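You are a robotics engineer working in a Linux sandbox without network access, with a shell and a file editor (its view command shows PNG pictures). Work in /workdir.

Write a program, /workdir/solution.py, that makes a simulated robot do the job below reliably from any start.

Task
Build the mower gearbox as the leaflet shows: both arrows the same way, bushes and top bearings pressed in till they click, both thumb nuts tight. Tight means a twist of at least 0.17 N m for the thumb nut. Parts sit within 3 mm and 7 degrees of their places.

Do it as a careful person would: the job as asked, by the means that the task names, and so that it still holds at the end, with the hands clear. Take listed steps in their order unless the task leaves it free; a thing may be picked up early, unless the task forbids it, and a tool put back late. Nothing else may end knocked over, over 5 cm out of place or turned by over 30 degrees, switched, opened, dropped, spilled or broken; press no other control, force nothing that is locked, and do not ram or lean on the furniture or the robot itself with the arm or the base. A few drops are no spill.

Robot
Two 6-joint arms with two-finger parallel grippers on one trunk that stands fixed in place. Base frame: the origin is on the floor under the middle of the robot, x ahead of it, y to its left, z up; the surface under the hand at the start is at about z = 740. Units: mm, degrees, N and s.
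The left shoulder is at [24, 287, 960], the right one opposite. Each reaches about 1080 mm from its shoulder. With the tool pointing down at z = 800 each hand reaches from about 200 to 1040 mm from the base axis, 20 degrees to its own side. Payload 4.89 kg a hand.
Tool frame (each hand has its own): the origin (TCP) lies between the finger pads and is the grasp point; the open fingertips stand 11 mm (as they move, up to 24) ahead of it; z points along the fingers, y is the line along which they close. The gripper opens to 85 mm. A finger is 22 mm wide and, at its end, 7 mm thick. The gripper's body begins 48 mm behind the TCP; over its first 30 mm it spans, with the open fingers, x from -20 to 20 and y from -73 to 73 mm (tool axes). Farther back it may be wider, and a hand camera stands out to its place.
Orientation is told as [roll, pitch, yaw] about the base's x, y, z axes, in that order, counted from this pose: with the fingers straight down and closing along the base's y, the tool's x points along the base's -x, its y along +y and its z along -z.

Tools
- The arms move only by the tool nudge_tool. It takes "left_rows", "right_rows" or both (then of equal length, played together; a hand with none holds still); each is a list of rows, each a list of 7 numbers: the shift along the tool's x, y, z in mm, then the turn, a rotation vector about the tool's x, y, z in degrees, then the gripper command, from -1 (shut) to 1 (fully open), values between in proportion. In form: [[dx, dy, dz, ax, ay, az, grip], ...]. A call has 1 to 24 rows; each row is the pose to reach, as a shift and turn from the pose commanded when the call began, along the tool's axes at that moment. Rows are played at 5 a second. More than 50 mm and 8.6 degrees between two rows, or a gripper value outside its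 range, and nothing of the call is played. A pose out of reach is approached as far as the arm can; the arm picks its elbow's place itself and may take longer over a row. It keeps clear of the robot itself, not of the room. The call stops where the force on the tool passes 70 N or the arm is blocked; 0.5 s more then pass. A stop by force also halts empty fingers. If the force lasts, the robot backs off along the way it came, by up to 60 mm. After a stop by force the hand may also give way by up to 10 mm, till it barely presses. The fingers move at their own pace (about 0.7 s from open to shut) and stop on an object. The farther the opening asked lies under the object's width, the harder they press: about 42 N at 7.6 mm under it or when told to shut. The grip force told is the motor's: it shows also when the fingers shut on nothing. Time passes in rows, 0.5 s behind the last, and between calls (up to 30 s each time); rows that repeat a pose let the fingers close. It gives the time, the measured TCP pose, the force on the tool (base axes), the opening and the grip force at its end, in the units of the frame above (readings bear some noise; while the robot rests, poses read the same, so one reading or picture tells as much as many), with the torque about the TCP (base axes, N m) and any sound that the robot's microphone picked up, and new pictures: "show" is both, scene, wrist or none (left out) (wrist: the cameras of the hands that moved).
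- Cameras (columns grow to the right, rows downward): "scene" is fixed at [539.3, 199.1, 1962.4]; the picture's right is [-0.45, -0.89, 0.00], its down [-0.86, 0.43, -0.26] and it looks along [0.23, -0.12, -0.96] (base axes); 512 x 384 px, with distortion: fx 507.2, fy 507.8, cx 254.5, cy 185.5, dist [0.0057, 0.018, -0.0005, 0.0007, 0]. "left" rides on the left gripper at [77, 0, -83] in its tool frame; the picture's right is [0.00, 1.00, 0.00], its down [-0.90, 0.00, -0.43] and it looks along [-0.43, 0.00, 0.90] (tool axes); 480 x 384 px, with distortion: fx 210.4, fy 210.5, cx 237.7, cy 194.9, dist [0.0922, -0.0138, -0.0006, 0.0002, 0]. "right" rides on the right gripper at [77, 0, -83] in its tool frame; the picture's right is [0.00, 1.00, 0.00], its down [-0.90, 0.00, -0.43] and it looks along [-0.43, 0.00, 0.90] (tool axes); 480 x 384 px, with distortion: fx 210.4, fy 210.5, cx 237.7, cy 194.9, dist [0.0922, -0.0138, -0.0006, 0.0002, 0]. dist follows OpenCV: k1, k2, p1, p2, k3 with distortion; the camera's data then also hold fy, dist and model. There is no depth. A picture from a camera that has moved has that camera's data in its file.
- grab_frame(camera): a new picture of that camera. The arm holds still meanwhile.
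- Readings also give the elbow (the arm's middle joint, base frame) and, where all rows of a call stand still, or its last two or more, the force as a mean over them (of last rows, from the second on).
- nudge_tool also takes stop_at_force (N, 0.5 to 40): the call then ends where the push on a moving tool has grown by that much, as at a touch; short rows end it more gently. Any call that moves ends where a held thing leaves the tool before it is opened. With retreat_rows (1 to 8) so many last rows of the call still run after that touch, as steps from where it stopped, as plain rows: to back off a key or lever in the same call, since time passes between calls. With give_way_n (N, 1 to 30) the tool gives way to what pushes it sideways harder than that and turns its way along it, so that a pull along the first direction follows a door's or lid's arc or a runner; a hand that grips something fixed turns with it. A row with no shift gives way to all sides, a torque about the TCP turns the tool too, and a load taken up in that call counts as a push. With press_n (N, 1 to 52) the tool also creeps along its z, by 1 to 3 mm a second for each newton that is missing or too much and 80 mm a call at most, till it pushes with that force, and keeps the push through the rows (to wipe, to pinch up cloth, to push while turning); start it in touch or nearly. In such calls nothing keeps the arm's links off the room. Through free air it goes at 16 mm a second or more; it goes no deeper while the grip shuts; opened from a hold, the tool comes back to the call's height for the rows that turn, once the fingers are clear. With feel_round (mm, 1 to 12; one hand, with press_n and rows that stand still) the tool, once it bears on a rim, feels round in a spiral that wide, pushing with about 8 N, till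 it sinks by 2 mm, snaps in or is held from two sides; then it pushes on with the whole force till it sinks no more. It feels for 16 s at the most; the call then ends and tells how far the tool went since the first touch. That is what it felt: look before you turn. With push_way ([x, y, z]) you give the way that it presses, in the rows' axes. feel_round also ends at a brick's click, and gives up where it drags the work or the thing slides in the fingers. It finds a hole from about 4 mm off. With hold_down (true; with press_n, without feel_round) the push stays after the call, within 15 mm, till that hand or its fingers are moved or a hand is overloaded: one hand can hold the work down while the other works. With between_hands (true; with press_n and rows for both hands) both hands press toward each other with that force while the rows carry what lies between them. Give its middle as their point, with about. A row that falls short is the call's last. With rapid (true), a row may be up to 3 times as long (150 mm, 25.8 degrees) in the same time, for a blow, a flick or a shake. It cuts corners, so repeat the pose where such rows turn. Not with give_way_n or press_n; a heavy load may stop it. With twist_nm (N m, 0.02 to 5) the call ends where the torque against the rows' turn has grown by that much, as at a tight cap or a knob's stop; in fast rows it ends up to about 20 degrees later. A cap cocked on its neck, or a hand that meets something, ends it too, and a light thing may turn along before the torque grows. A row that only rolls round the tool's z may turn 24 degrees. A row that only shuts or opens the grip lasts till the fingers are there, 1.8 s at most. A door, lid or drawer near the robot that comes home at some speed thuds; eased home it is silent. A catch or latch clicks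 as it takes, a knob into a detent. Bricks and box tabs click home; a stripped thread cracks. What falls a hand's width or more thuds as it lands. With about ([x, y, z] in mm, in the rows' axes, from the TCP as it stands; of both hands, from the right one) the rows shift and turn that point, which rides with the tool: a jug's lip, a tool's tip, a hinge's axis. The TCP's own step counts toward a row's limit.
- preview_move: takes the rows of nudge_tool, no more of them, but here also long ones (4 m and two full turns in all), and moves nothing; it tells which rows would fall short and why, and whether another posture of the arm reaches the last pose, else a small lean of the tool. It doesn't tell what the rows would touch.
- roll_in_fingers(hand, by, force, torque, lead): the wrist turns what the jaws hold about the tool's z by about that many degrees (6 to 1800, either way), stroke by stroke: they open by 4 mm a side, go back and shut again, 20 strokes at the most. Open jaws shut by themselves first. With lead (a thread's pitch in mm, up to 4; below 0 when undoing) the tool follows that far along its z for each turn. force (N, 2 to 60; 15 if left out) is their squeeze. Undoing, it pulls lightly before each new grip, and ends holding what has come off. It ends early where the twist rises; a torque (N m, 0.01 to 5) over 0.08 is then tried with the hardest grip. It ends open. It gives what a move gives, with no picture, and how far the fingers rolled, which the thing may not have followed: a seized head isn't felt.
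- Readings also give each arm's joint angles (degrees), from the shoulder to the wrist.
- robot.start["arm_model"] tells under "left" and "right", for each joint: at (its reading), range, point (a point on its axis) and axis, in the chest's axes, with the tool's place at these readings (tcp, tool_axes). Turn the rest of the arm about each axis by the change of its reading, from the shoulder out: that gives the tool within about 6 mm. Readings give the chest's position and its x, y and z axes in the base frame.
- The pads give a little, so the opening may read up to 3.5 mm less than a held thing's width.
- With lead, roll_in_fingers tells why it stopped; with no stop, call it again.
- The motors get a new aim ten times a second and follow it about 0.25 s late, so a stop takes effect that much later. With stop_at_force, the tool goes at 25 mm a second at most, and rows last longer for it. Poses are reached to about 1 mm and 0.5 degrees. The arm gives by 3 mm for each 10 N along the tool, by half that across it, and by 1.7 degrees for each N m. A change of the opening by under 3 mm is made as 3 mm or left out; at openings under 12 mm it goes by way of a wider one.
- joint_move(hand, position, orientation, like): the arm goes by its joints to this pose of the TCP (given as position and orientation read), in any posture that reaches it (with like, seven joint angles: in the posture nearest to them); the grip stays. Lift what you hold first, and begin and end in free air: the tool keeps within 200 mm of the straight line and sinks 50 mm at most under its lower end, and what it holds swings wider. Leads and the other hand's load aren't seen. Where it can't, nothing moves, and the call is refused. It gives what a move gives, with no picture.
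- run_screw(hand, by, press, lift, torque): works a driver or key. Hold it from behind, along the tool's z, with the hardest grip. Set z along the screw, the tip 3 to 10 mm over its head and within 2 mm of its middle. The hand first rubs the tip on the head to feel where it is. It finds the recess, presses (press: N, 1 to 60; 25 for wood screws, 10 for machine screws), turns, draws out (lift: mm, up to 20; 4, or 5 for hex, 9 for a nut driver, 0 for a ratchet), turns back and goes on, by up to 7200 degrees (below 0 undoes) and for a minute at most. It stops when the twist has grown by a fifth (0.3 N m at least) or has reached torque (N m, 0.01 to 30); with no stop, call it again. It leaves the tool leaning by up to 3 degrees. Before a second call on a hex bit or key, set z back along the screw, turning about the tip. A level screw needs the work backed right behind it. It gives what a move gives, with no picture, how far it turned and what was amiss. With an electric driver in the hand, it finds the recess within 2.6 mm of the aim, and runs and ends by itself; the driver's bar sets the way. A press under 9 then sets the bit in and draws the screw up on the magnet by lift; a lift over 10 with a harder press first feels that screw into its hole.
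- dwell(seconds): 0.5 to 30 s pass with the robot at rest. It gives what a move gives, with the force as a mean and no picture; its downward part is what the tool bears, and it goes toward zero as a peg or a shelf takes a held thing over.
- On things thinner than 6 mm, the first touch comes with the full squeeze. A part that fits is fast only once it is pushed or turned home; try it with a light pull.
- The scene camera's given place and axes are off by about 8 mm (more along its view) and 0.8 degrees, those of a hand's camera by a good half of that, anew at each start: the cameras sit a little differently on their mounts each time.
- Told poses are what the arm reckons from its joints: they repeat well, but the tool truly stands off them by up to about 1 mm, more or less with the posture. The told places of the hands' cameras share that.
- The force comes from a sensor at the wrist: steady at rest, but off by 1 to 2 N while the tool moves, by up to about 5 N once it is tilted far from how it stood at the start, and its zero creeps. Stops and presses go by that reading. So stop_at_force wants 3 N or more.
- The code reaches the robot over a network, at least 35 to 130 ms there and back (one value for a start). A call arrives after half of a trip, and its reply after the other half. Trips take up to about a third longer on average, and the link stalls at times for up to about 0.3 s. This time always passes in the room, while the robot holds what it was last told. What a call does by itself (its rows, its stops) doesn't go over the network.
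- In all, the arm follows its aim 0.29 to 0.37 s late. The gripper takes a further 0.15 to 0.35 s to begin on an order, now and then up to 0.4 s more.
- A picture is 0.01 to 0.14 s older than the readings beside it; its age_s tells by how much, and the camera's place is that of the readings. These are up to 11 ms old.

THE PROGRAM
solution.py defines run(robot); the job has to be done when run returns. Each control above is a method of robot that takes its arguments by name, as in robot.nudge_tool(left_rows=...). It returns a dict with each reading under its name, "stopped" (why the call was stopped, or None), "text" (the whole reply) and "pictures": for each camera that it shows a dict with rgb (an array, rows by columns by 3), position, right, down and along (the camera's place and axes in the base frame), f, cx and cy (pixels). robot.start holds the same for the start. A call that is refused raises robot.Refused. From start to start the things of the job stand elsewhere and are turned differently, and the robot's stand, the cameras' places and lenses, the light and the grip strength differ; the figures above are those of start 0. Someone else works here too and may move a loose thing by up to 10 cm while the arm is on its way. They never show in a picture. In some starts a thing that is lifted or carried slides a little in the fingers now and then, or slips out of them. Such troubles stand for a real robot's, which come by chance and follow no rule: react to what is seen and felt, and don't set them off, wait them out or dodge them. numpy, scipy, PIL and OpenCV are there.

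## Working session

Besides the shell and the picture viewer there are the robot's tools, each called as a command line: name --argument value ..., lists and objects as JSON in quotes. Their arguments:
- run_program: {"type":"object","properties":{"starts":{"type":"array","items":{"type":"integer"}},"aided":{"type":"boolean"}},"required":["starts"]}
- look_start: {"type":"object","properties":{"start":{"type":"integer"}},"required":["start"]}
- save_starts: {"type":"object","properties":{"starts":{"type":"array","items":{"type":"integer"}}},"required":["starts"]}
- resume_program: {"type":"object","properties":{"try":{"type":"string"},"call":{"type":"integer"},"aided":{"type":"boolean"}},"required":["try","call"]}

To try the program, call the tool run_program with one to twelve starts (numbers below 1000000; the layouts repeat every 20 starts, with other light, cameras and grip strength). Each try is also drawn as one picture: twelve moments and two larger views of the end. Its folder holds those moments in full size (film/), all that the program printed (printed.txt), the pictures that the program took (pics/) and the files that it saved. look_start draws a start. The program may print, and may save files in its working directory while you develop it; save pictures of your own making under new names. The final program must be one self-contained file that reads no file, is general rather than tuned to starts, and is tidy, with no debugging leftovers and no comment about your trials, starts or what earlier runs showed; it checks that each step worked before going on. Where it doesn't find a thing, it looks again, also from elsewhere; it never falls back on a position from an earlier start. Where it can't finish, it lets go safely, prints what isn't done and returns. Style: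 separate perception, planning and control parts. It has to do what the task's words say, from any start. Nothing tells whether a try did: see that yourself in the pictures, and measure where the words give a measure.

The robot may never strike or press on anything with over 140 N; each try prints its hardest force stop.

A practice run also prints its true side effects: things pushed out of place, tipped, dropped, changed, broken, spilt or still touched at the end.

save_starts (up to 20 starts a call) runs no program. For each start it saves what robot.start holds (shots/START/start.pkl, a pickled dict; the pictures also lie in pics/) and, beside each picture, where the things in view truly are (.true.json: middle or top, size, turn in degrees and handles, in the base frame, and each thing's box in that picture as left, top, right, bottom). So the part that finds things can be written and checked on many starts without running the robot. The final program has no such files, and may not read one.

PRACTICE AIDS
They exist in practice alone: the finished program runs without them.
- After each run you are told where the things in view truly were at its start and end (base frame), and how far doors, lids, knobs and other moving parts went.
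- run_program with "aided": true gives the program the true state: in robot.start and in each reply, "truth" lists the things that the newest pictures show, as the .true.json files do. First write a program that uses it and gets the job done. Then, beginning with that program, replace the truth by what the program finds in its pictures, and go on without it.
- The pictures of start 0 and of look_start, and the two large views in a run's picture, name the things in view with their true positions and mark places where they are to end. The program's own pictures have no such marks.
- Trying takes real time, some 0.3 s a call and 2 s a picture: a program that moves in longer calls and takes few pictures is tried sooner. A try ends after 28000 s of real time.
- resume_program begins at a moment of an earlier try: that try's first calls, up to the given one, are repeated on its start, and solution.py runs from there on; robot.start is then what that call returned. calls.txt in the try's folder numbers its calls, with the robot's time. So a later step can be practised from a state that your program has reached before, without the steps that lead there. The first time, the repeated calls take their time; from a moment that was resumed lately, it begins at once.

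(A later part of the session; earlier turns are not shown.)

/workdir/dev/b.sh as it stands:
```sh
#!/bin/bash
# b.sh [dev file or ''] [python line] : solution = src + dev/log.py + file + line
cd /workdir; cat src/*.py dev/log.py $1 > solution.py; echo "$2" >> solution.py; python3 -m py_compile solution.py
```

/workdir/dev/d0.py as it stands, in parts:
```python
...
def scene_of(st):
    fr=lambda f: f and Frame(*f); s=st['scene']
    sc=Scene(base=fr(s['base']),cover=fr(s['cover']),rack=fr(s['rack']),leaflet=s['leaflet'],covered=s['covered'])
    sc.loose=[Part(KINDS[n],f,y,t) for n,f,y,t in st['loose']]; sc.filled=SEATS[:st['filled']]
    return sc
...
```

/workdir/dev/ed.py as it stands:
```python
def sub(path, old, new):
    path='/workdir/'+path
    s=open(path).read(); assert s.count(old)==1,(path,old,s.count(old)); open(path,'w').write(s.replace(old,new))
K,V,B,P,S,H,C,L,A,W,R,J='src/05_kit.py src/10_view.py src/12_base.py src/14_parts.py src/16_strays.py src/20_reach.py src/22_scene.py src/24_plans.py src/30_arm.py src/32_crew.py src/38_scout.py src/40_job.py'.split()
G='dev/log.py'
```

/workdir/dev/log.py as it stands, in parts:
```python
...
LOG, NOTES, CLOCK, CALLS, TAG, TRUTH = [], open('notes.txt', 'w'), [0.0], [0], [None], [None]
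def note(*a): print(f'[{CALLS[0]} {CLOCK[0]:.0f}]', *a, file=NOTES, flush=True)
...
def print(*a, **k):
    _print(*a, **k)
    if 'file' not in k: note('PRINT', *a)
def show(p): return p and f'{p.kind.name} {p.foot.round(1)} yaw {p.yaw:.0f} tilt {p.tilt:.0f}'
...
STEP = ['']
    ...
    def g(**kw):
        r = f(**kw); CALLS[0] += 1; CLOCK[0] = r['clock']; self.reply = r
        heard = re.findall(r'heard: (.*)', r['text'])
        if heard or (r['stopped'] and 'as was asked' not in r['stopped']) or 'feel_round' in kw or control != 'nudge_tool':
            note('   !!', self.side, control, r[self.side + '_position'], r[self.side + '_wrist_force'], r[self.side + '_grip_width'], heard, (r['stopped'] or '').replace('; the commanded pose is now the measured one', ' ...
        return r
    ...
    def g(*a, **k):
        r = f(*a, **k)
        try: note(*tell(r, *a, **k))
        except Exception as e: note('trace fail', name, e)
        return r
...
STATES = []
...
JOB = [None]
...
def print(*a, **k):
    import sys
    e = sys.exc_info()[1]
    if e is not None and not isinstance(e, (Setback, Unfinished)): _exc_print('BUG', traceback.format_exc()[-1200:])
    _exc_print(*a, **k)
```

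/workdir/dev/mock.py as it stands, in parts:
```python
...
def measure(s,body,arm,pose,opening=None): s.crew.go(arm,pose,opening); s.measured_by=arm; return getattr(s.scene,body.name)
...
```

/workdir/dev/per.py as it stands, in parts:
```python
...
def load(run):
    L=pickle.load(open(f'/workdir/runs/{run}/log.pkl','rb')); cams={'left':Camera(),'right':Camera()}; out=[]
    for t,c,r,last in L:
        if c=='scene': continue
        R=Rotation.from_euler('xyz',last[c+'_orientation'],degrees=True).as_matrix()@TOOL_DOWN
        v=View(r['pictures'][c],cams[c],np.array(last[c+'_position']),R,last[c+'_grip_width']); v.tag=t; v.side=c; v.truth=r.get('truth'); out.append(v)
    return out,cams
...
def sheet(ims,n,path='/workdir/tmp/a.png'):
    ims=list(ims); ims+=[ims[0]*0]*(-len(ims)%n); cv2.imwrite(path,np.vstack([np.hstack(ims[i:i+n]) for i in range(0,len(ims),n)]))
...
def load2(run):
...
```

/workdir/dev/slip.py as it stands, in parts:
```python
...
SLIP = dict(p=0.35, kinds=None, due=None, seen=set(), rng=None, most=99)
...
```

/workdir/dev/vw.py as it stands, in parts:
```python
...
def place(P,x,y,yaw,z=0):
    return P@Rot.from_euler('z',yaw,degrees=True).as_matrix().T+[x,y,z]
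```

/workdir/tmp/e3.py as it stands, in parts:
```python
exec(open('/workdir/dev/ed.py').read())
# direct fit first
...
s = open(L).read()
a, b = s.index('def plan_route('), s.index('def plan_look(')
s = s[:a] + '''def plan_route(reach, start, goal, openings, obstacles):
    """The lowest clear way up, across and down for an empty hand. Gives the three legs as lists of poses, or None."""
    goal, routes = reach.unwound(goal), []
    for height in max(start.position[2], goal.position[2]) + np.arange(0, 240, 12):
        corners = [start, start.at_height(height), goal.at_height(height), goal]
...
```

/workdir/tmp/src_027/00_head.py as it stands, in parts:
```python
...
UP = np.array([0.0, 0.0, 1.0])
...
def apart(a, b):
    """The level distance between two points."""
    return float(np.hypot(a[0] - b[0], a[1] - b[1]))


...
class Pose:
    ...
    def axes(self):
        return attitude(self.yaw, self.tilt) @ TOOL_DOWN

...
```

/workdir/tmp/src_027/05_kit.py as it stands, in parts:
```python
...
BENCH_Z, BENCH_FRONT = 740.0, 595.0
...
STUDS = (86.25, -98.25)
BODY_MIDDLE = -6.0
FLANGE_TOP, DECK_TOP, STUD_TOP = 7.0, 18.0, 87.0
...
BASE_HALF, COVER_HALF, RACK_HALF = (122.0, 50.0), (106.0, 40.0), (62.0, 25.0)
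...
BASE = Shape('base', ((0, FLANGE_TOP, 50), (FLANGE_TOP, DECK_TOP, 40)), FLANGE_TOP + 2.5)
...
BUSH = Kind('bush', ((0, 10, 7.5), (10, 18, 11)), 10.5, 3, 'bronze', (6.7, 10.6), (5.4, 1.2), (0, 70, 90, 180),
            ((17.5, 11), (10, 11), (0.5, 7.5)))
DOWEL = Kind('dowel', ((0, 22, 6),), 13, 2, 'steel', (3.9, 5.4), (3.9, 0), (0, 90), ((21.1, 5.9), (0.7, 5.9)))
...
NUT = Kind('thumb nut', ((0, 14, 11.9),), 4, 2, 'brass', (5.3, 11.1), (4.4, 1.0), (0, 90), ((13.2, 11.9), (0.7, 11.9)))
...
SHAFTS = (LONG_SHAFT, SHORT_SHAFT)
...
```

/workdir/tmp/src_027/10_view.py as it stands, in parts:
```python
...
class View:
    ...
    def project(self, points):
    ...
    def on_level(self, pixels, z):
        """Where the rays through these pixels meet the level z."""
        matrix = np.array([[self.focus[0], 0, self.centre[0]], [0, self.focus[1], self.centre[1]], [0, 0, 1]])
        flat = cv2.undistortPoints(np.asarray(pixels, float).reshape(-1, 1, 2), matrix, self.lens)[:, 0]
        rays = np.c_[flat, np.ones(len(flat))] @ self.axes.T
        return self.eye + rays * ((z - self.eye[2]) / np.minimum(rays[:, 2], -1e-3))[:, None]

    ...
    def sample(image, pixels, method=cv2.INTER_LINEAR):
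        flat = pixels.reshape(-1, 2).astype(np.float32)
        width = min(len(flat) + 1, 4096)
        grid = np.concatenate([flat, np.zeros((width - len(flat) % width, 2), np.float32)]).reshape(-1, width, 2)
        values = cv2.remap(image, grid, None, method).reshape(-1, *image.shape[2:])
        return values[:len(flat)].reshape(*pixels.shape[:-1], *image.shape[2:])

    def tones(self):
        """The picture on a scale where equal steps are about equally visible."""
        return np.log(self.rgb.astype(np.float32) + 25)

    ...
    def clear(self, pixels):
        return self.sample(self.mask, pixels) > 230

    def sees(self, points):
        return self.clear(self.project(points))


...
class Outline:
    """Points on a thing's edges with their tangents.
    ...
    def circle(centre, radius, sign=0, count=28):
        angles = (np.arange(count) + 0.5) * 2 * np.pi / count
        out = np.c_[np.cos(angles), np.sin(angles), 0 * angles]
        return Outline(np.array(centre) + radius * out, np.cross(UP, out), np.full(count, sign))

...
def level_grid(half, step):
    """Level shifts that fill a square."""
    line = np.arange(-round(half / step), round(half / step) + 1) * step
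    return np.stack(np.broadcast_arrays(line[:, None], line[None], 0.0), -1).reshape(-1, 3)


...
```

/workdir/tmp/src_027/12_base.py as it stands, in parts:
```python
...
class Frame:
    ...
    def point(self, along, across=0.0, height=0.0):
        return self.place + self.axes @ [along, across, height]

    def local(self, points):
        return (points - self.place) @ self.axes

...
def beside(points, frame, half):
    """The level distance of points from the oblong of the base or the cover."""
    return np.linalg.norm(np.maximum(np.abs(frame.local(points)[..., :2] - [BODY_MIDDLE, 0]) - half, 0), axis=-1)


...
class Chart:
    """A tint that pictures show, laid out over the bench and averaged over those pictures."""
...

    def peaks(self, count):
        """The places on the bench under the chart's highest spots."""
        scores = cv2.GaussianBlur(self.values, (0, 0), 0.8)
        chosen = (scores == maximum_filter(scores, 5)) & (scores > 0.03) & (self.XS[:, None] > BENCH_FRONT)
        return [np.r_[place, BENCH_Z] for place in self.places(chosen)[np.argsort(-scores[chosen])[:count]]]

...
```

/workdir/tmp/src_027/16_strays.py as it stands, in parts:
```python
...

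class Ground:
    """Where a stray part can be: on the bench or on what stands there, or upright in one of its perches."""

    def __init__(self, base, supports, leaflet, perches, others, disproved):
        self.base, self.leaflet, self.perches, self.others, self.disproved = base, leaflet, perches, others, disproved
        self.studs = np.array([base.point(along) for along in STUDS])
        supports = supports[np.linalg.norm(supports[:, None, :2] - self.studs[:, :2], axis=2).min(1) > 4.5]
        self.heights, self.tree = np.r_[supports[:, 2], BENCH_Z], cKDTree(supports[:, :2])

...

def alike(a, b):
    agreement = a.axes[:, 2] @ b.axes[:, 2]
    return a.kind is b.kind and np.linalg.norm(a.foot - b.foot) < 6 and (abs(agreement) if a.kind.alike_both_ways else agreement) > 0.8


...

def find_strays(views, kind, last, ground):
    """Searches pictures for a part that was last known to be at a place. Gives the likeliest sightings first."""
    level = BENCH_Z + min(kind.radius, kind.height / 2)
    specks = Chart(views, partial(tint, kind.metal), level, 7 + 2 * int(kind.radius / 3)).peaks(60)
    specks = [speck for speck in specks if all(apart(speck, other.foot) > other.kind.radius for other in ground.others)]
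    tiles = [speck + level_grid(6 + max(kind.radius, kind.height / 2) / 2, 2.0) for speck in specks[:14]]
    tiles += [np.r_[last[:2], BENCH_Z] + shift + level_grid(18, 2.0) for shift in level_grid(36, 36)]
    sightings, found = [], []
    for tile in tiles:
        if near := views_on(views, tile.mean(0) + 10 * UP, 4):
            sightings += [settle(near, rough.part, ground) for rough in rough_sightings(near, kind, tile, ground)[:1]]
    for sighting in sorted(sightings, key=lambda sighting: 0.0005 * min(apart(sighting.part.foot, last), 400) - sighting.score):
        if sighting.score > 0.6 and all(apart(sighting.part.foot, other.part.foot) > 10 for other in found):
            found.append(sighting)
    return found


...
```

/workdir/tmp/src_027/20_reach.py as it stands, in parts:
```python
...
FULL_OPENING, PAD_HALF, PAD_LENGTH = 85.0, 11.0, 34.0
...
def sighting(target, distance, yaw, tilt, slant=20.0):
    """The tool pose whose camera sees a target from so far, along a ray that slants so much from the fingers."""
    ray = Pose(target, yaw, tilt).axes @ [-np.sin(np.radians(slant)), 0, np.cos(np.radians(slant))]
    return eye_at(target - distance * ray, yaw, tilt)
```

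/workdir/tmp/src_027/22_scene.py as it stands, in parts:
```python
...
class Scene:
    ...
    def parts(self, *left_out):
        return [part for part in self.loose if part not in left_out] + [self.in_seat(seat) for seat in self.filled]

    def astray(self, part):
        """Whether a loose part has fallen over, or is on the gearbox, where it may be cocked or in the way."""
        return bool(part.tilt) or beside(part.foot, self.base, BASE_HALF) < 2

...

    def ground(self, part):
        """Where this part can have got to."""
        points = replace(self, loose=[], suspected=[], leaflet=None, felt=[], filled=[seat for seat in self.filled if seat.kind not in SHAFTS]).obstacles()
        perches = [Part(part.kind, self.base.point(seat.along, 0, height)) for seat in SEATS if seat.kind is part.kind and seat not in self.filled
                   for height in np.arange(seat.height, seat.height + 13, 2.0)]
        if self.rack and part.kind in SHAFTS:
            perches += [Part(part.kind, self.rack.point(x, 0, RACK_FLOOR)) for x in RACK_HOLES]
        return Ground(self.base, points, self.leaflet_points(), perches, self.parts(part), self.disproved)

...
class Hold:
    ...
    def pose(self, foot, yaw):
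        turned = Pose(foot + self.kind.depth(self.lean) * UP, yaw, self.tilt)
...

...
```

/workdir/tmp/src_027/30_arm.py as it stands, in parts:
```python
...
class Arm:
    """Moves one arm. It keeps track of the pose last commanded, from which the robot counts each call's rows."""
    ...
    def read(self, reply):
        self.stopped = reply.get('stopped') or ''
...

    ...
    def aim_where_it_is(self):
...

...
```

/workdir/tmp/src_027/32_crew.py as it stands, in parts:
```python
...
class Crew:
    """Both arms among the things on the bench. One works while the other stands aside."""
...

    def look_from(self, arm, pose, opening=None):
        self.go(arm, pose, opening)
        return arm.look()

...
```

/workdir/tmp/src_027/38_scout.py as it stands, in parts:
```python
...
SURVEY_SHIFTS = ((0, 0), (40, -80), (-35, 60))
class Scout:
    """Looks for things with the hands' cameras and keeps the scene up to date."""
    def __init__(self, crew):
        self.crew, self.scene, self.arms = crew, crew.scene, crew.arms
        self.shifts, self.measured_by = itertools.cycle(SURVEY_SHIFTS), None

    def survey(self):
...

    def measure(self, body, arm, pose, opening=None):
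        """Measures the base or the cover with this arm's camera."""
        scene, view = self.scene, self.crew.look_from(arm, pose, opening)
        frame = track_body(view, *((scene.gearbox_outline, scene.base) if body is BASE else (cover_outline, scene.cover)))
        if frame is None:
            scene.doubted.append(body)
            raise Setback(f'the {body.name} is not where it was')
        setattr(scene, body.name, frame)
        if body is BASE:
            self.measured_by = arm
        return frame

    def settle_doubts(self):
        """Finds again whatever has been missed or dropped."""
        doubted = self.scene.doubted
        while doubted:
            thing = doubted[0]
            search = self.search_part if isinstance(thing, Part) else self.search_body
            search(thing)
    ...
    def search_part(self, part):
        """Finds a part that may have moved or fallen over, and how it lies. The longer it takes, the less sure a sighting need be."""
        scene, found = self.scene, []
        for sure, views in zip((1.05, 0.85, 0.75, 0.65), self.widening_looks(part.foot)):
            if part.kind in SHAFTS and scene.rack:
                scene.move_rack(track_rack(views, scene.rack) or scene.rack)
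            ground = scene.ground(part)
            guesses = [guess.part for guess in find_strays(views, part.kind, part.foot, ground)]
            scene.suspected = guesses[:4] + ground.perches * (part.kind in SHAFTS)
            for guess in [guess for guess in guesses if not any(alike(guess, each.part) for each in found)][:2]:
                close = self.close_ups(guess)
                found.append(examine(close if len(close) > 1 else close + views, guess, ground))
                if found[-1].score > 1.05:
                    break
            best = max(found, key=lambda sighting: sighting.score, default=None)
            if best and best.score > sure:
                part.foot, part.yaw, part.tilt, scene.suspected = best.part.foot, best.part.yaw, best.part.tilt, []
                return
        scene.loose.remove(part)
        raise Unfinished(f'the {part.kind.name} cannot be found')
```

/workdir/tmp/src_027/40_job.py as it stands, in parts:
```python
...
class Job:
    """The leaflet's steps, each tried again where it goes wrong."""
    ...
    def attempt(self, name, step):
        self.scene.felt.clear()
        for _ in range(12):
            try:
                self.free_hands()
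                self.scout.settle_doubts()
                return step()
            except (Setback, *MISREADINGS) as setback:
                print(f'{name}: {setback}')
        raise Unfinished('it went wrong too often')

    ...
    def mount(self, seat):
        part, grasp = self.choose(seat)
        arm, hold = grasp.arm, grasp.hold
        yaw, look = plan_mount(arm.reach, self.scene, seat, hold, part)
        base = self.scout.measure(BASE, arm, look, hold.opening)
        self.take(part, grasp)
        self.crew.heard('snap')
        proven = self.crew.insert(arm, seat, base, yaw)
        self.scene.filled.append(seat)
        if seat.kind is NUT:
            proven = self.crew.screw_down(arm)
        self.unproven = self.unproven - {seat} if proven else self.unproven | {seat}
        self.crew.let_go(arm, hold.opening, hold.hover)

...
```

```bash
cd /workdir; cat > tmp/v1.py <<'E'
exec(open('/workdir/dev/d0.py').read())
run='027_start18'
vs,c=load2(run)
st=[s for s in pickle.load(open(f'/workdir/runs/{run}/states.pkl','rb')) if 'search' in s][-1]
sc=scene_of(st); part=sc.loose[st['search'][2]]; g=sc.ground(part); kind=part.kind
views=[v for v in vs if 726<v.call<=776]
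level = BENCH_Z + min(kind.radius, kind.height / 2)
ch=Chart(views, partial(tint, kind.metal), level, 7 + 2 * int(kind.radius / 3))
specks = ch.peaks(60)
specks = [speck for speck in specks if all(apart(speck, other.foot) > other.kind.radius for other in g.others)]
print(np.array(specks)[:40,:2].T)
im=(np.clip(ch.values,0,1)*255).astype(np.uint8)[::-1,::-1]
cv2.imwrite('/workdir/tmp/a.png',cv2.resize(im,None,fx=2.5,fy=2.5))
print([round(s.score,2) for s in find_strays(views,kind,np.array([645,-205,740.]),g)])
E
python3 tmp/v1.py
```

```text
[[ 773.  773. 1070. 1103.  794.  806. 1112.  791. 1097.  734.  728. 1088. 1091.  785. 1121.  737.  749.  794.  755.  809.  767.  737.  752. 1202.  770.  812. 1136.  728. 1112.  773.  785.  749.
   665. 1085. 1115.  629.  725. 1106.  815.  815.]
 [  47.    2. -106. -112.   59.   59.   -7.   23.   56.   59.   74.   98.  146.   74.   20.   11.   29.  -10.   80.   95.   80.  -22.  -22. -586.   98.  116.   65.  119.   11.  128.  131.  122.
  -211. -754.   35. -205.  -64.  -88.  -58.  -85.]]
[np.float64(1.22)]
```

View /workdir/tmp/a.png

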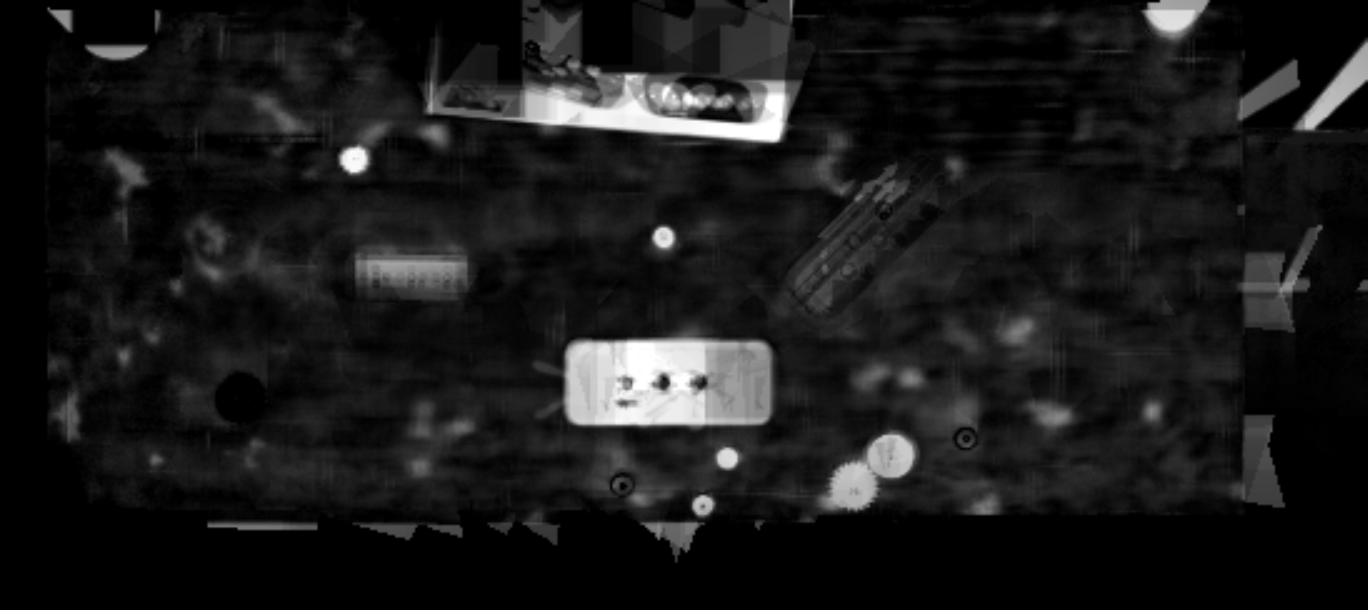

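```bash
cd /workdir; cat > tmp/e.py <<'E'
exec(open('/workdir/dev/ed.py').read())
s=open(S).read()
a=s.index('class Ground:'); b=s.index('def alike(')
s=s[:a]+'''class Change:
    """What is new in a picture, against an earlier one from the same pose."""

    def __init__(self, before, after):
        pixels = np.indices(after.rgb.shape[1::-1]).T
        same = before.project(after.on_level(pixels, BENCH_Z + DECK_TOP)).reshape(pixels.shape)
        old, new = (cv2.GaussianBlur(tones, (0, 0), 1.0) for tones in (before.sample(before.tones(), same), after.tones()))
        new -= np.median(new - old, (0, 1))
        beyond = np.maximum(new - cv2.dilate(old, None), cv2.erode(old, None) - new).max(2)
        self.view, self.news = after, np.clip(beyond / 0.06 - 0.5, 0, 1) * before.clear(same) * (after.mask > 0)

    def at(self, points, blur=0.5):
        return self.view.sample(cv2.GaussianBlur(self.news, (0, 0), blur), self.view.project(points))

    def favours(self, part):
        """From -0.4 where the picture is as it was before, to 0.6 where all of the part's silhouette is new."""
        points = np.concatenate([Outline.circle((0, 0, z), 0.7 * radius, count=10).points for bottom, top, radius in part.kind.tiers
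                                 for z in np.linspace(bottom + 1, top - 1, 6)]) @ part.axes.T + part.origin
        return np.mean((self.at(points) - 0.4) * self.view.sees(points))


class Ground:
    """Where a stray part can be: on the bench or on what stands there, or upright in one of its perches."""

    def __init__(self, base, supports, leaflet, perches, others, disproved, change):
        self.base, self.leaflet, self.perches, self.others, self.disproved, self.change = base, leaflet, perches, others, disproved, change
        self.studs = np.array([base.point(along) for along in STUDS])
        supports = supports[np.linalg.norm(supports[:, None, :2] - self.studs[:, :2], axis=2).min(1) > 4.5]
        self.heights, self.tree = np.r_[supports[:, 2], BENCH_Z], cKDTree(supports[:, :2])

    def under(self, points):
        nearest = self.tree.query(points[:, :2], 8, distance_upper_bound=5.0)[1]
        return np.c_[points[:, :2], self.heights[nearest].max(1)]

    def gap(self, point):
        return self.tree.query(point[:2])[0]

    def at_leaflet(self, point):
        return np.linalg.norm((self.leaflet - point)[:, :2], axis=1).min(initial=99) < 15

    def free(self, part):
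        at_stud = part.kind not in (DOWEL, NUT) and min(apart(part.foot, stud) for stud in self.studs) < 9
        level = [1, 1, part.kind not in SHAFTS or part.tilt != 0]
        return not (at_stud or self.at_leaflet(part.foot)) and all(np.linalg.norm((part.middle - other.middle) * level) > 9 for other in self.others)

    def rate(self, sighting):
        """How far a sighting can be trusted. Steel hardly stands out on the gearbox, so there it counts whether it is new."""
        part = sighting.part
        on_base = beside(part.foot, self.base, BASE_HALF) < 8
        like_flange = on_base and beside(part.foot, self.base, COVER_HALF) > 0 and abs(part.tilt - 90) < 8
        novelty = self.change.favours(part) if self.change and on_base else -0.25 * like_flange
        like_stain = max(0.35 - sighting.agreement, 0)
        missed = sum(alike(part, other) for other in self.disproved)
        return sighting.score + novelty - 2 * like_stain - 0.12 * missed - 0.5 * (not self.free(part))


'''+s[b:]
a=s.index('def find_strays('); b=s.index("    sightings, found = [], []")
s=s[:a]+'''def spaced(spots, distance, count):
    """The first of the spots that keep this distance from each other."""
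    chosen = []
    for spot in spots:
        if len(chosen) < count and all(apart(spot, other) > distance for other in chosen):
            chosen.append(spot)
    return chosen


def likely_spots(views, kind, ground):
    """Places where the pictures show a speck of a part's colour, or something new."""
    level, spacing = min(kind.radius, kind.height / 2), 8 + kind.radius / 2
    specks = Chart(views, partial(tint, kind.metal), BENCH_Z + level, 7 + 2 * int(kind.radius / 3)).peaks(300, 0.4 + kind.radius / 12)
    specks = [speck for speck in specks if not ground.at_leaflet(speck) and all(apart(speck, other.foot) > other.kind.radius for other in ground.others)]
    on_base = [speck for speck in specks if beside(speck, ground.base, BASE_HALF) == 0]
    on_bench = [speck for speck in specks if beside(speck, ground.base, BASE_HALF) > 0]
    if ground.change:
        spots = ground.under(ground.base.point(BODY_MIDDLE) + level_grid(180, 4))
        news = ground.change.at(spots + level * UP, 3.0)
        on_base = spots[np.argsort(-news)[:np.sum(news > 0.3)]]
    return spaced(on_bench, spacing, 12) + spaced(on_base, spacing, 8)


def find_strays(views, kind, last, ground):
    """Searches pictures for a part that was last known to be at a place. Gives the likeliest sightings first."""
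    tiles = [np.r_[spot[:2], BENCH_Z] + level_grid(6 + max(kind.radius, kind.height / 2) / 2, 2.0) for spot in likely_spots(views, kind, ground)]
    tiles += [np.r_[last[:2], BENCH_Z] + shift + level_grid(18, 2.0) for shift in level_grid(36, 36)]
'''+s[b:]
open(S,'w').write(s)
sub(B,'''    def peaks(self, count):
        """The places on the bench under the chart's highest spots."""
        scores = cv2.GaussianBlur(self.values, (0, 0), 0.8)''','''    def peaks(self, count, blur=0.8):
        """The places on the bench under the chart's highest spots."""
        scores = cv2.GaussianBlur(self.values, (0, 0), blur)''')
sub(C,"def ground(self, part):","def ground(self, part, change=None):")
sub(C,"self.parts(part), self.disproved)","self.parts(part), self.disproved, change)")
sub(R,"self.shifts, self.measured_by = itertools.cycle(SURVEY_SHIFTS), None","self.shifts, self.measured_by = itertools.cycle(SURVEY_SHIFTS), None\n        self.last_look, self.reference = None, None")
sub(R,'''    def look_from''','''    def look_from''') if False else None
sub(R,'''        if body is BASE:
            self.measured_by = arm
        return frame
''','''        if body is BASE:
            self.measured_by = arm
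        if as_reference:
            self.reference = view, arm, pose, arm.opening
        return frame

    def change(self):
        """Takes the reference picture of the gearbox again, if there is one, and compares the two."""
        return self.reference and Change(self.reference[0], self.crew.look_from(*self.reference[1:]))
''')
sub(R,"\n        self.last_look, self.reference = None, None","")
sub(R,"self.shifts, self.measured_by = itertools.cycle(SURVEY_SHIFTS), None","self.shifts, self.measured_by, self.reference = itertools.cycle(SURVEY_SHIFTS), None, None")
sub(R,"def measure(self, body, arm, pose, opening=None):","def measure(self, body, arm, pose, opening=None, as_reference=False):")
sub(R,"        scene, found = self.scene, []\n","        scene, change, found = self.scene, self.change(), []\n")
sub(R,"ground = scene.ground(part)","ground = scene.ground(part, change)")
sub(J,"base = self.scout.measure(BASE, arm, look, hold.opening)\n        self.take","base = self.scout.measure(BASE, arm, look, hold.opening, as_reference=True)\n        self.take")
sub(J,'''        self.scene.felt.clear()
        for _ in range(12):''','''        self.scene.felt.clear()
        self.scout.reference = None
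        for _ in range(12):''')
E
python3 tmp/e.py; cat dev/mock.py; cat > tmp/v1.py <<'E'
exec(open('/workdir/dev/d0.py').read())
run='027_start18'
vs,c=load2(run); by={v.call:v for v in vs}
ims=[]
for a,b in ((631,670),(670,709),(401,601),(341,387)):
    print(by[a].eye,by[b].eye)
    ch=Change(by[a],by[b])
    ims+=[by[a].rgb[:,:,::-1],by[b].rgb[:,:,::-1],np.dstack([ch.news*255]*3).astype(np.uint8)]
sheet(ims,3)
st=[s for s in pickle.load(open(f'/workdir/runs/{run}/states.pkl','rb')) if 'search' in s][-1]
sc=scene_of(st); part=sc.loose[st['search'][2]]; g=sc.ground(part); kind=part.kind
views=[v for v in vs if 726<v.call<=776]
print([(s.part.foot,round(s.score,2)) for s in find_strays(views,kind,part.foot,g)])
E
python3 tmp/v1.py
```

```text
exec(open('/workdir/dev/per.py').read())
import traceback
NAMES={'bronze bush':BUSH,'hollow dowel':DOWEL,'gear spacer':SPACER,'large gear':LARGE_GEAR,'double gear':DOUBLE_GEAR,'small gear':SMALL_GEAR,'top bearing':BEARING,'belt pulley':PULLEY,'thumb nut':NUT}
class Robot:
    class Refused(Exception): pass
    def __init__(s,n):
        s.start=pickle.load(open(f'/workdir/shots/{n%20}/start.pkl','rb')); s.clock=0
        s.P={h:np.array(s.start[h+'_position'],float) for h in('left','right')}; s.R={h:TOOL_DOWN.copy() for h in s.P}; s.w={h:85. for h in s.P}; s.want=22
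    def reply(s,stopped=None,text=''):
        r=dict(stopped=stopped,text=text,clock=s.clock)
        for h in s.P:
            r[h+'_position']=s.P[h]; r[h+'_orientation']=Rotation.from_matrix(s.R[h]@TOOL_DOWN).as_euler('xyz',degrees=True); r[h+'_wrist_force']=r[h+'_moment']=[0,0,0]; r[h+'_grip_width']=s.w[h]
        return r
    def nudge_tool(s,left_rows=None,right_rows=None,rapid=False,press_n=None,**k):
        h='left' if left_rows else 'right'; rows=np.array(left_rows or right_rows); assert len(rows)<=24
        prev=np.zeros(7); m=3 if rapid else 1
        arm=s.job.arms[h=='right']
        for r in rows:
            assert np.linalg.norm(r[:3]-prev[:3])<=50*m,'step'
            assert np.degrees((Rotation.from_rotvec(prev[3:6],degrees=True).inv()*Rotation.from_rotvec(r[3:6],degrees=True)).magnitude())<=8.6*m,'turn'
            prev=r
        s.P[h]=s.P[h]+s.R[h]@r[:3]; s.R[h]=s.R[h]@Rotation.from_rotvec(r[3:6],degrees=True).as_matrix()
        s.w[h]=(r[6]+1)*42.5 if r[6]>-1 else s.want; s.clock+=len(rows)/5+.6
        return s.reply(text='heard: snap' if press_n else '')
    def roll_in_fingers(s,hand,**k):
        s.w[hand]=34; s.P[hand]=s.P[hand]-6.2*UP; s.clock+=160; return s.reply('the twist at the wrist rose to the torque asked for')
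def stock(self):
    th={}
    for f in glob.glob(f'/workdir/shots/{N%20}/pics/*.true.json'):
        for t in json.load(open(f))['things']: th.setdefault((t['name'],round(t['centre'][0]/5),round(t['centre'][1]/5)),t)
    sc=self.scene; g=lambda n:[t for t in th.values() if t['name']==n]
    def fr(t): return Frame(np.r_[t['centre'][:2],740.]+6*heading(t['yaw']+180),t['yaw']+180)
    sc.base=fr(g('gearbox base')[0]); sc.cover=fr(g('gearbox cover')[0])
    L=np.r_[g('long shaft')[0]['centre'][:2],740.]; S=min((np.r_[t['centre'][:2],740.] for t in g('short shaft')),key=lambda p:apart(p,L))
    sc.rack=Frame(S,np.degrees(np.arctan2(*(L-S)[1::-1])))
    sc.loose=[Part(seat.kind, sc.rack.point(RACK_HOLES[k], 0, RACK_FLOOR)) for k, seat in enumerate(SHAFT_SEATS)]
    sc.loose+=[Part(NAMES[t['name']],np.r_[t['centre'][:2],740.]) for t in th.values() if t['name'] in NAMES]
    sc.leaflet=(np.array([1085.,-200,740]),np.array([1075.,250,740]))
    rng=np.random.default_rng(N)
    for k in sc.missing():
        while True:
            p=np.array([rng.uniform(615,1000),rng.uniform(-450,200),740])
            if np.linalg.norm((sc.obstacles()-p)[:,:2],axis=1).min()>k.radius+22: break
        sc.loose.append(Part(k,p))
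Scout.take_stock=stock
Arm.look=lambda s:None
Scout.confirm_part=lambda s,part,g:s.crew.go(g.arm,g.look,g.hold.opening)
def measure(s,body,arm,pose,opening=None): s.crew.go(arm,pose,opening); s.measured_by=arm; return getattr(s.scene,body.name)
Scout.measure=measure
EV=[]
_c=Crew.close_on
def close_on(s,arm,hold,foot,yaw):
    arm.robot.want=hold.width; EV.append(f'{arm.side[0]}{int(hold.width)}'+(f'/{int(hold.tilt)}' if hold.tilt else '')); _c(s,arm,hold,foot,yaw)
Crew.close_on=close_on
_s=Crew.set_down
def sd(s,*a): EV[-1]+='*'; _s(s,*a)
Crew.set_down=sd
_l=Crew.lower
Crew.lower=lambda s,arm,place,yaw,end,c:_l(s,arm,place,yaw,end+4.5 if end>0 else 0,c)
_b=Crew.bear_on
Crew.bear_on=lambda s,*a:_b(s,*a)*0
_sl=Crew.slide
def sl(s,f,g,shift): r=_sl(s,f,g,shift); EV[-1]+=str(shift[:2].astype(int)); return r
Crew.slide=sl
_i=Job.__init__
def init(s,robot): _i(s,robot); robot.job=s
Job.__init__=init
for N in map(int,sys.argv[1:]) if __name__=='__main__' and 'NOMAIN' not in globals() else []:
    t0=time.time(); EV.clear(); r=Robot(N); print('==',N,end=' ')
    try: run(r)
    except Exception: print(traceback.format_exc()[-700:])
    print('  ',' '.join(EV),'clock',round(r.clock),'cpu',round(time.time()-t0))
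[774.64  -2.81 942.17] [774.44  -2.31 942.08]
[774.44  -2.31 942.08] [773.64  -3.4  942.48]
[774.04  -2.63 966.58] [773.74  -2.8  966.67]
[766.26  49.08 941.97] [767.76  23.7  942.38]
[(array([ 645.25, -205.25,  740.  ]), np.float64(1.22)), (array([1205.  , -587.25,  740.  ]), np.float64(1.0)), (array([732.17, -11.17, 760.29]), np.float64(0.68)), (array([732.  ,  25.  , 760.29]), np.float64(0.64)), (array([1128.25, -795.5 ,  740.  ]), np.float64(0.79))]
```

View /workdir/tmp/a.png

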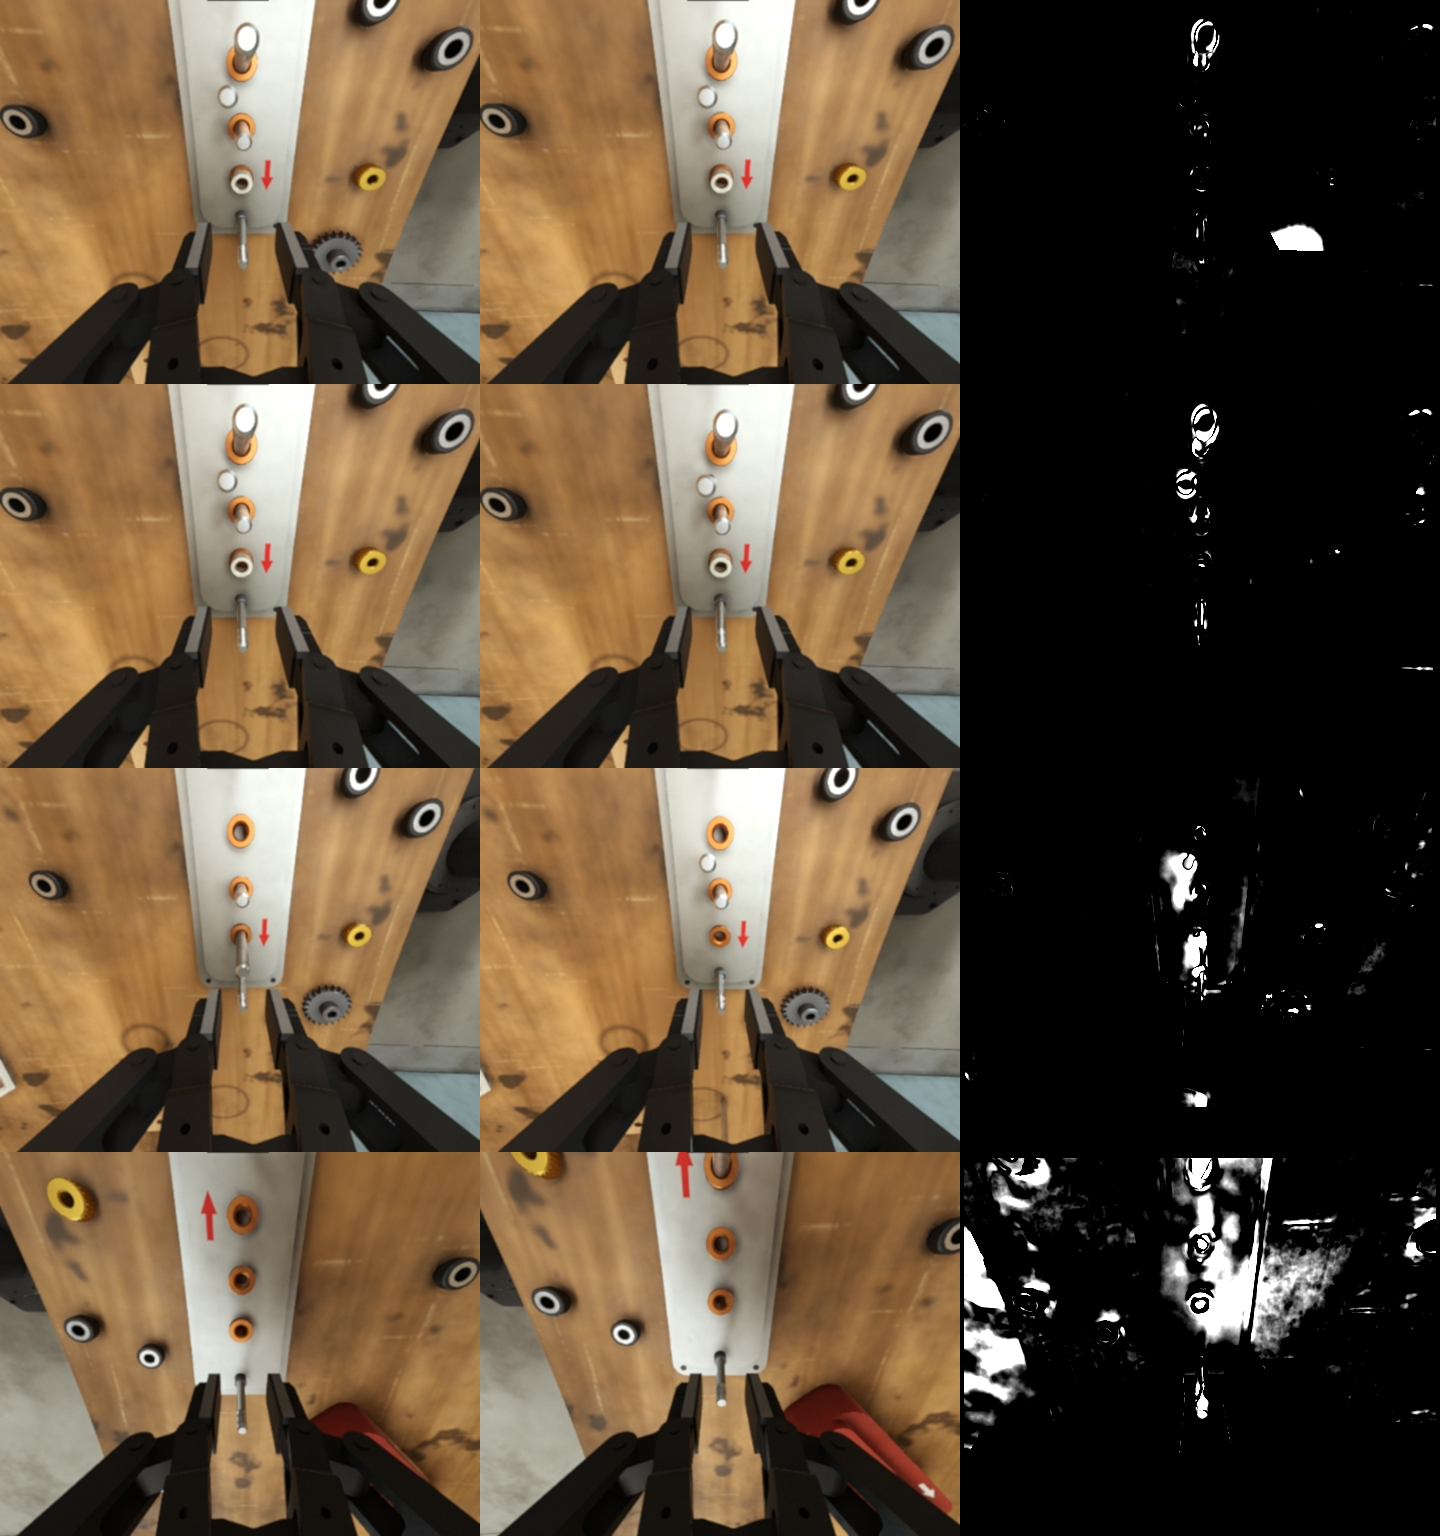

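```bash
cd /workdir; cat > tmp/e.py <<'E'
exec(open('/workdir/dev/ed.py').read())
sub(R,'''        if as_reference:
            self.reference = view, arm, pose, arm.opening
        return frame

    def change(self):
        """Takes the reference picture of the gearbox again, if there is one, and compares the two."""
        return self.reference and Change(self.reference[0], self.crew.look_from(*self.reference[1:]))
''','''        return frame

    def take_reference(self, arm, yaw):
        """Takes a picture of the whole gearbox, against which a part that falls on it will show."""
        pose = arm.reach.nearest(sighting(self.scene.base.point(BODY_MIDDLE, 0, DECK_TOP), 300, yaw, 0, 14))
        look = partial(self.crew.look_from, arm, pose, FULL_OPENING)
        self.reference = look(), look

    def change(self):
        if self.reference:
            before, look_again = self.reference
            return Change(before, look_again())
        return None
''')
sub(R,"def measure(self, body, arm, pose, opening=None, as_reference=False):","def measure(self, body, arm, pose, opening=None):")
sub(J,"        base = self.scout.measure(BASE, arm, look, hold.opening, as_reference=True)\n","        self.scout.take_reference(arm, yaw)\n        base = self.scout.measure(BASE, arm, look, hold.opening)\n")
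sub(S,'''    def favours(self, part):
        """From -0.4 where the picture is as it was before, to 0.6 where all of the part's silhouette is new."""''','''    def favours(self, part, unseen):
        """From -0.4 where a part's silhouette is as it was before, to 0.6 where all of it is new."""''')
sub(S,"return np.mean((self.at(points) - 0.4) * self.view.sees(points))","return np.where(self.view.sees(points), self.at(points) - 0.4, unseen).mean()")
sub(S,"novelty = self.change.favours(part) if self.change and on_base else -0.25 * like_flange","novelty = self.change.favours(part, -0.25 * like_flange) if self.change and on_base else -0.25 * like_flange")
sub(S,'''    def at_leaflet(self, point):
        return np.linalg.norm((self.leaflet - point)[:, :2], axis=1).min(initial=99) < 15
''','''    def off_limits(self, point):
        """Whether a place is at the leaflet or beyond what the arms reach."""
        return point[0] > 1100 or abs(point[1]) > 760 or np.linalg.norm((self.leaflet - point)[:, :2], axis=1).min(initial=99) < 15
''')
sub(S,"self.at_leaflet(part.foot)","self.off_limits(part.foot)")
sub(S,"ground.at_leaflet(speck)","ground.off_limits(speck)")
sub(S,'''    if ground.change:
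        spots = ground.under(ground.base.point(BODY_MIDDLE) + level_grid(180, 4))
        news = ground.change.at(spots + level * UP, 3.0)
        on_base = spots[np.argsort(-news)[:np.sum(news > 0.3)]]
    return spaced(on_bench, spacing, 12) + spaced(on_base, spacing, 8)
''','''    if ground.change:
        spots = ground.under(ground.base.point(BODY_MIDDLE) + level_grid(180, 4))
        news = ground.change.at(spots + level * UP, 2.5)
        on_base = spaced(spots[np.argsort(-news)[:np.sum(news > 0.25)]], spacing, 7) + on_base
    return spaced(on_bench, spacing, 12) + spaced(on_base, spacing, 9)
''')
E
python3 tmp/e.py
cat > dev/near.py <<'E'

# forced slips near the gearbox; a lost part is skipped
NEAR = dict(p=0.6, kinds=None, due=None, seen=set(), rng=None, far=110)
_lift = Crew.lift
def _lifted(self, arm):
    if NEAR['rng'] is None: NEAR['rng'] = np.random.default_rng(int(abs(self.scene.base.place[0] * 100)))
    rng, key = NEAR['rng'], (len(self.scene.filled), arm.hold.kind.name)
    NEAR['due'] = None
    if key not in NEAR['seen'] and STEP[0] == arm.hold.kind.name and MOUNTING[0]:
        NEAR['seen'].add(key)
        if rng.random() < (NEAR['p'] if NEAR['kinds'] is None else NEAR['kinds'].get(arm.hold.kind.name, 0)): NEAR['due'] = rng.uniform(8, NEAR['far'])
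    return _lift(self, arm)
Crew.lift = _lifted
MOUNTING = [None]
_choose = Job.choose
def _chosen(self, seat):
    MOUNTING[0] = None; r = _choose(self, seat); MOUNTING[0] = self.scene.base.point(seat.along); return r
Job.choose = _chosen
_acall = Arm.call
def _slipping(self, control, **kw):
    key = f'{self.side}_rows'
    if NEAR['due'] is None or not self.hold or control != 'nudge_tool' or 'press_n' in kw or not kw.get('rapid'): return _acall(self, control, **kw)
    rows = kw[key]; place, axes = self.aim
    close = [i for i, r in enumerate(rows) if apart(place + axes @ r[:3], MOUNTING[0]) < NEAR['due']]
    if not close: return _acall(self, control, **kw)
    i, NEAR['due'] = max(close[0] - 1, 0), None
    grip = 2 * (self.hold.width + 7) / 85 - 1
    rows = [list(r) for r in (rows + rows[-1:] * 3)[:i + 4]][:24]
    for r in rows[i:]: r[6] = grip
    _acall(self, control, **{**kw, key: rows})
    self.aim_where_it_is()
    _acall(self, 'nudge_tool', **{key: [[0, 0, 0, 0, 0, 0, -1]] * 2})
    note('FORCED SLIP', self.hold.kind.name, 'foot', self.held_foot, 'w', self.width, 'local', JOB[0].scene.base.local(self.held_foot))
    self.stopped = 'the held thing left the tool'
Arm.call = _slipping
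_att = Job.attempt
def _skipping(self, name, step):
    try: _att(self, name, step)
    except Unfinished as e:
        if name in ('stock-taking', 'base', 'cover') or not hasattr(step, 'args'): raise
        seat = step.args[0]; print('SKIPPED', name, e)
        if seat.kind is BUSH or seat.kind in SHAFTS: raise
        sc = self.scene; sc.loose = [p for p in sc.loose if p not in sc.doubted and not sc.astray(p)]; sc.doubted.clear(); sc.suspected = []
        if not any(p.kind is seat.kind for p in sc.loose) or seat.kind.count > 1: LOST.append(seat.kind)
        if seat not in sc.filled: sc.filled.append(seat)
Job.attempt = _skipping
LOST = []
E
cat >> dev/log.py <<'E'
_ref = Scout.take_reference
def _reffed(self, arm, yaw):
    _ref(self, arm, yaw); REF[0] = CALLS[0]
Scout.take_reference = _reffed
REF = [None]
_chg = Scout.change
def _changed(self):
    r = _chg(self)
    if r: STATES[-1]['change'] = (REF[0], CALLS[0])
    return r
Scout.change = _changed
E
sed -i 's/^Arm.look=lambda s:None/Arm.look=lambda s:None/' dev/mock.py; python3 dev/mock.py 3 7 18 2>&1 | tail; dev/b.sh dev/near.py "NEAR['p']=0.6"; cp -r src tmp/src_028
```

```text
== 3 The gearbox is built.
   r22* r12* r22* r24* l80[-70  20] l22 l22 l22/-19 l12 l12 l10 l10/-10 l10/-10 l18 l22 l22 l22 r42 r23 r23 r24 r24 r24 r22 clock 1037 cpu 15
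== 7 The gearbox is built.
   l80[-20   0] l22 l22 l22/-10 l12 l12 l10 l10 l10 l18 l22 l22 l22 r42/-16 r23 l23 r24 r24 r24 r22 clock 993 cpu 10
== 18 The gearbox is built.
   l18* l24* l24* l80[-50 -50] l22 l22 l22/-19 l12 l12/-10 l10 l10 l10 l18 l22 l22 l22/-19 r42/-8 r23 r23/-19* r23 r24 r24 r24 r22 clock 1055 cpu 13
```

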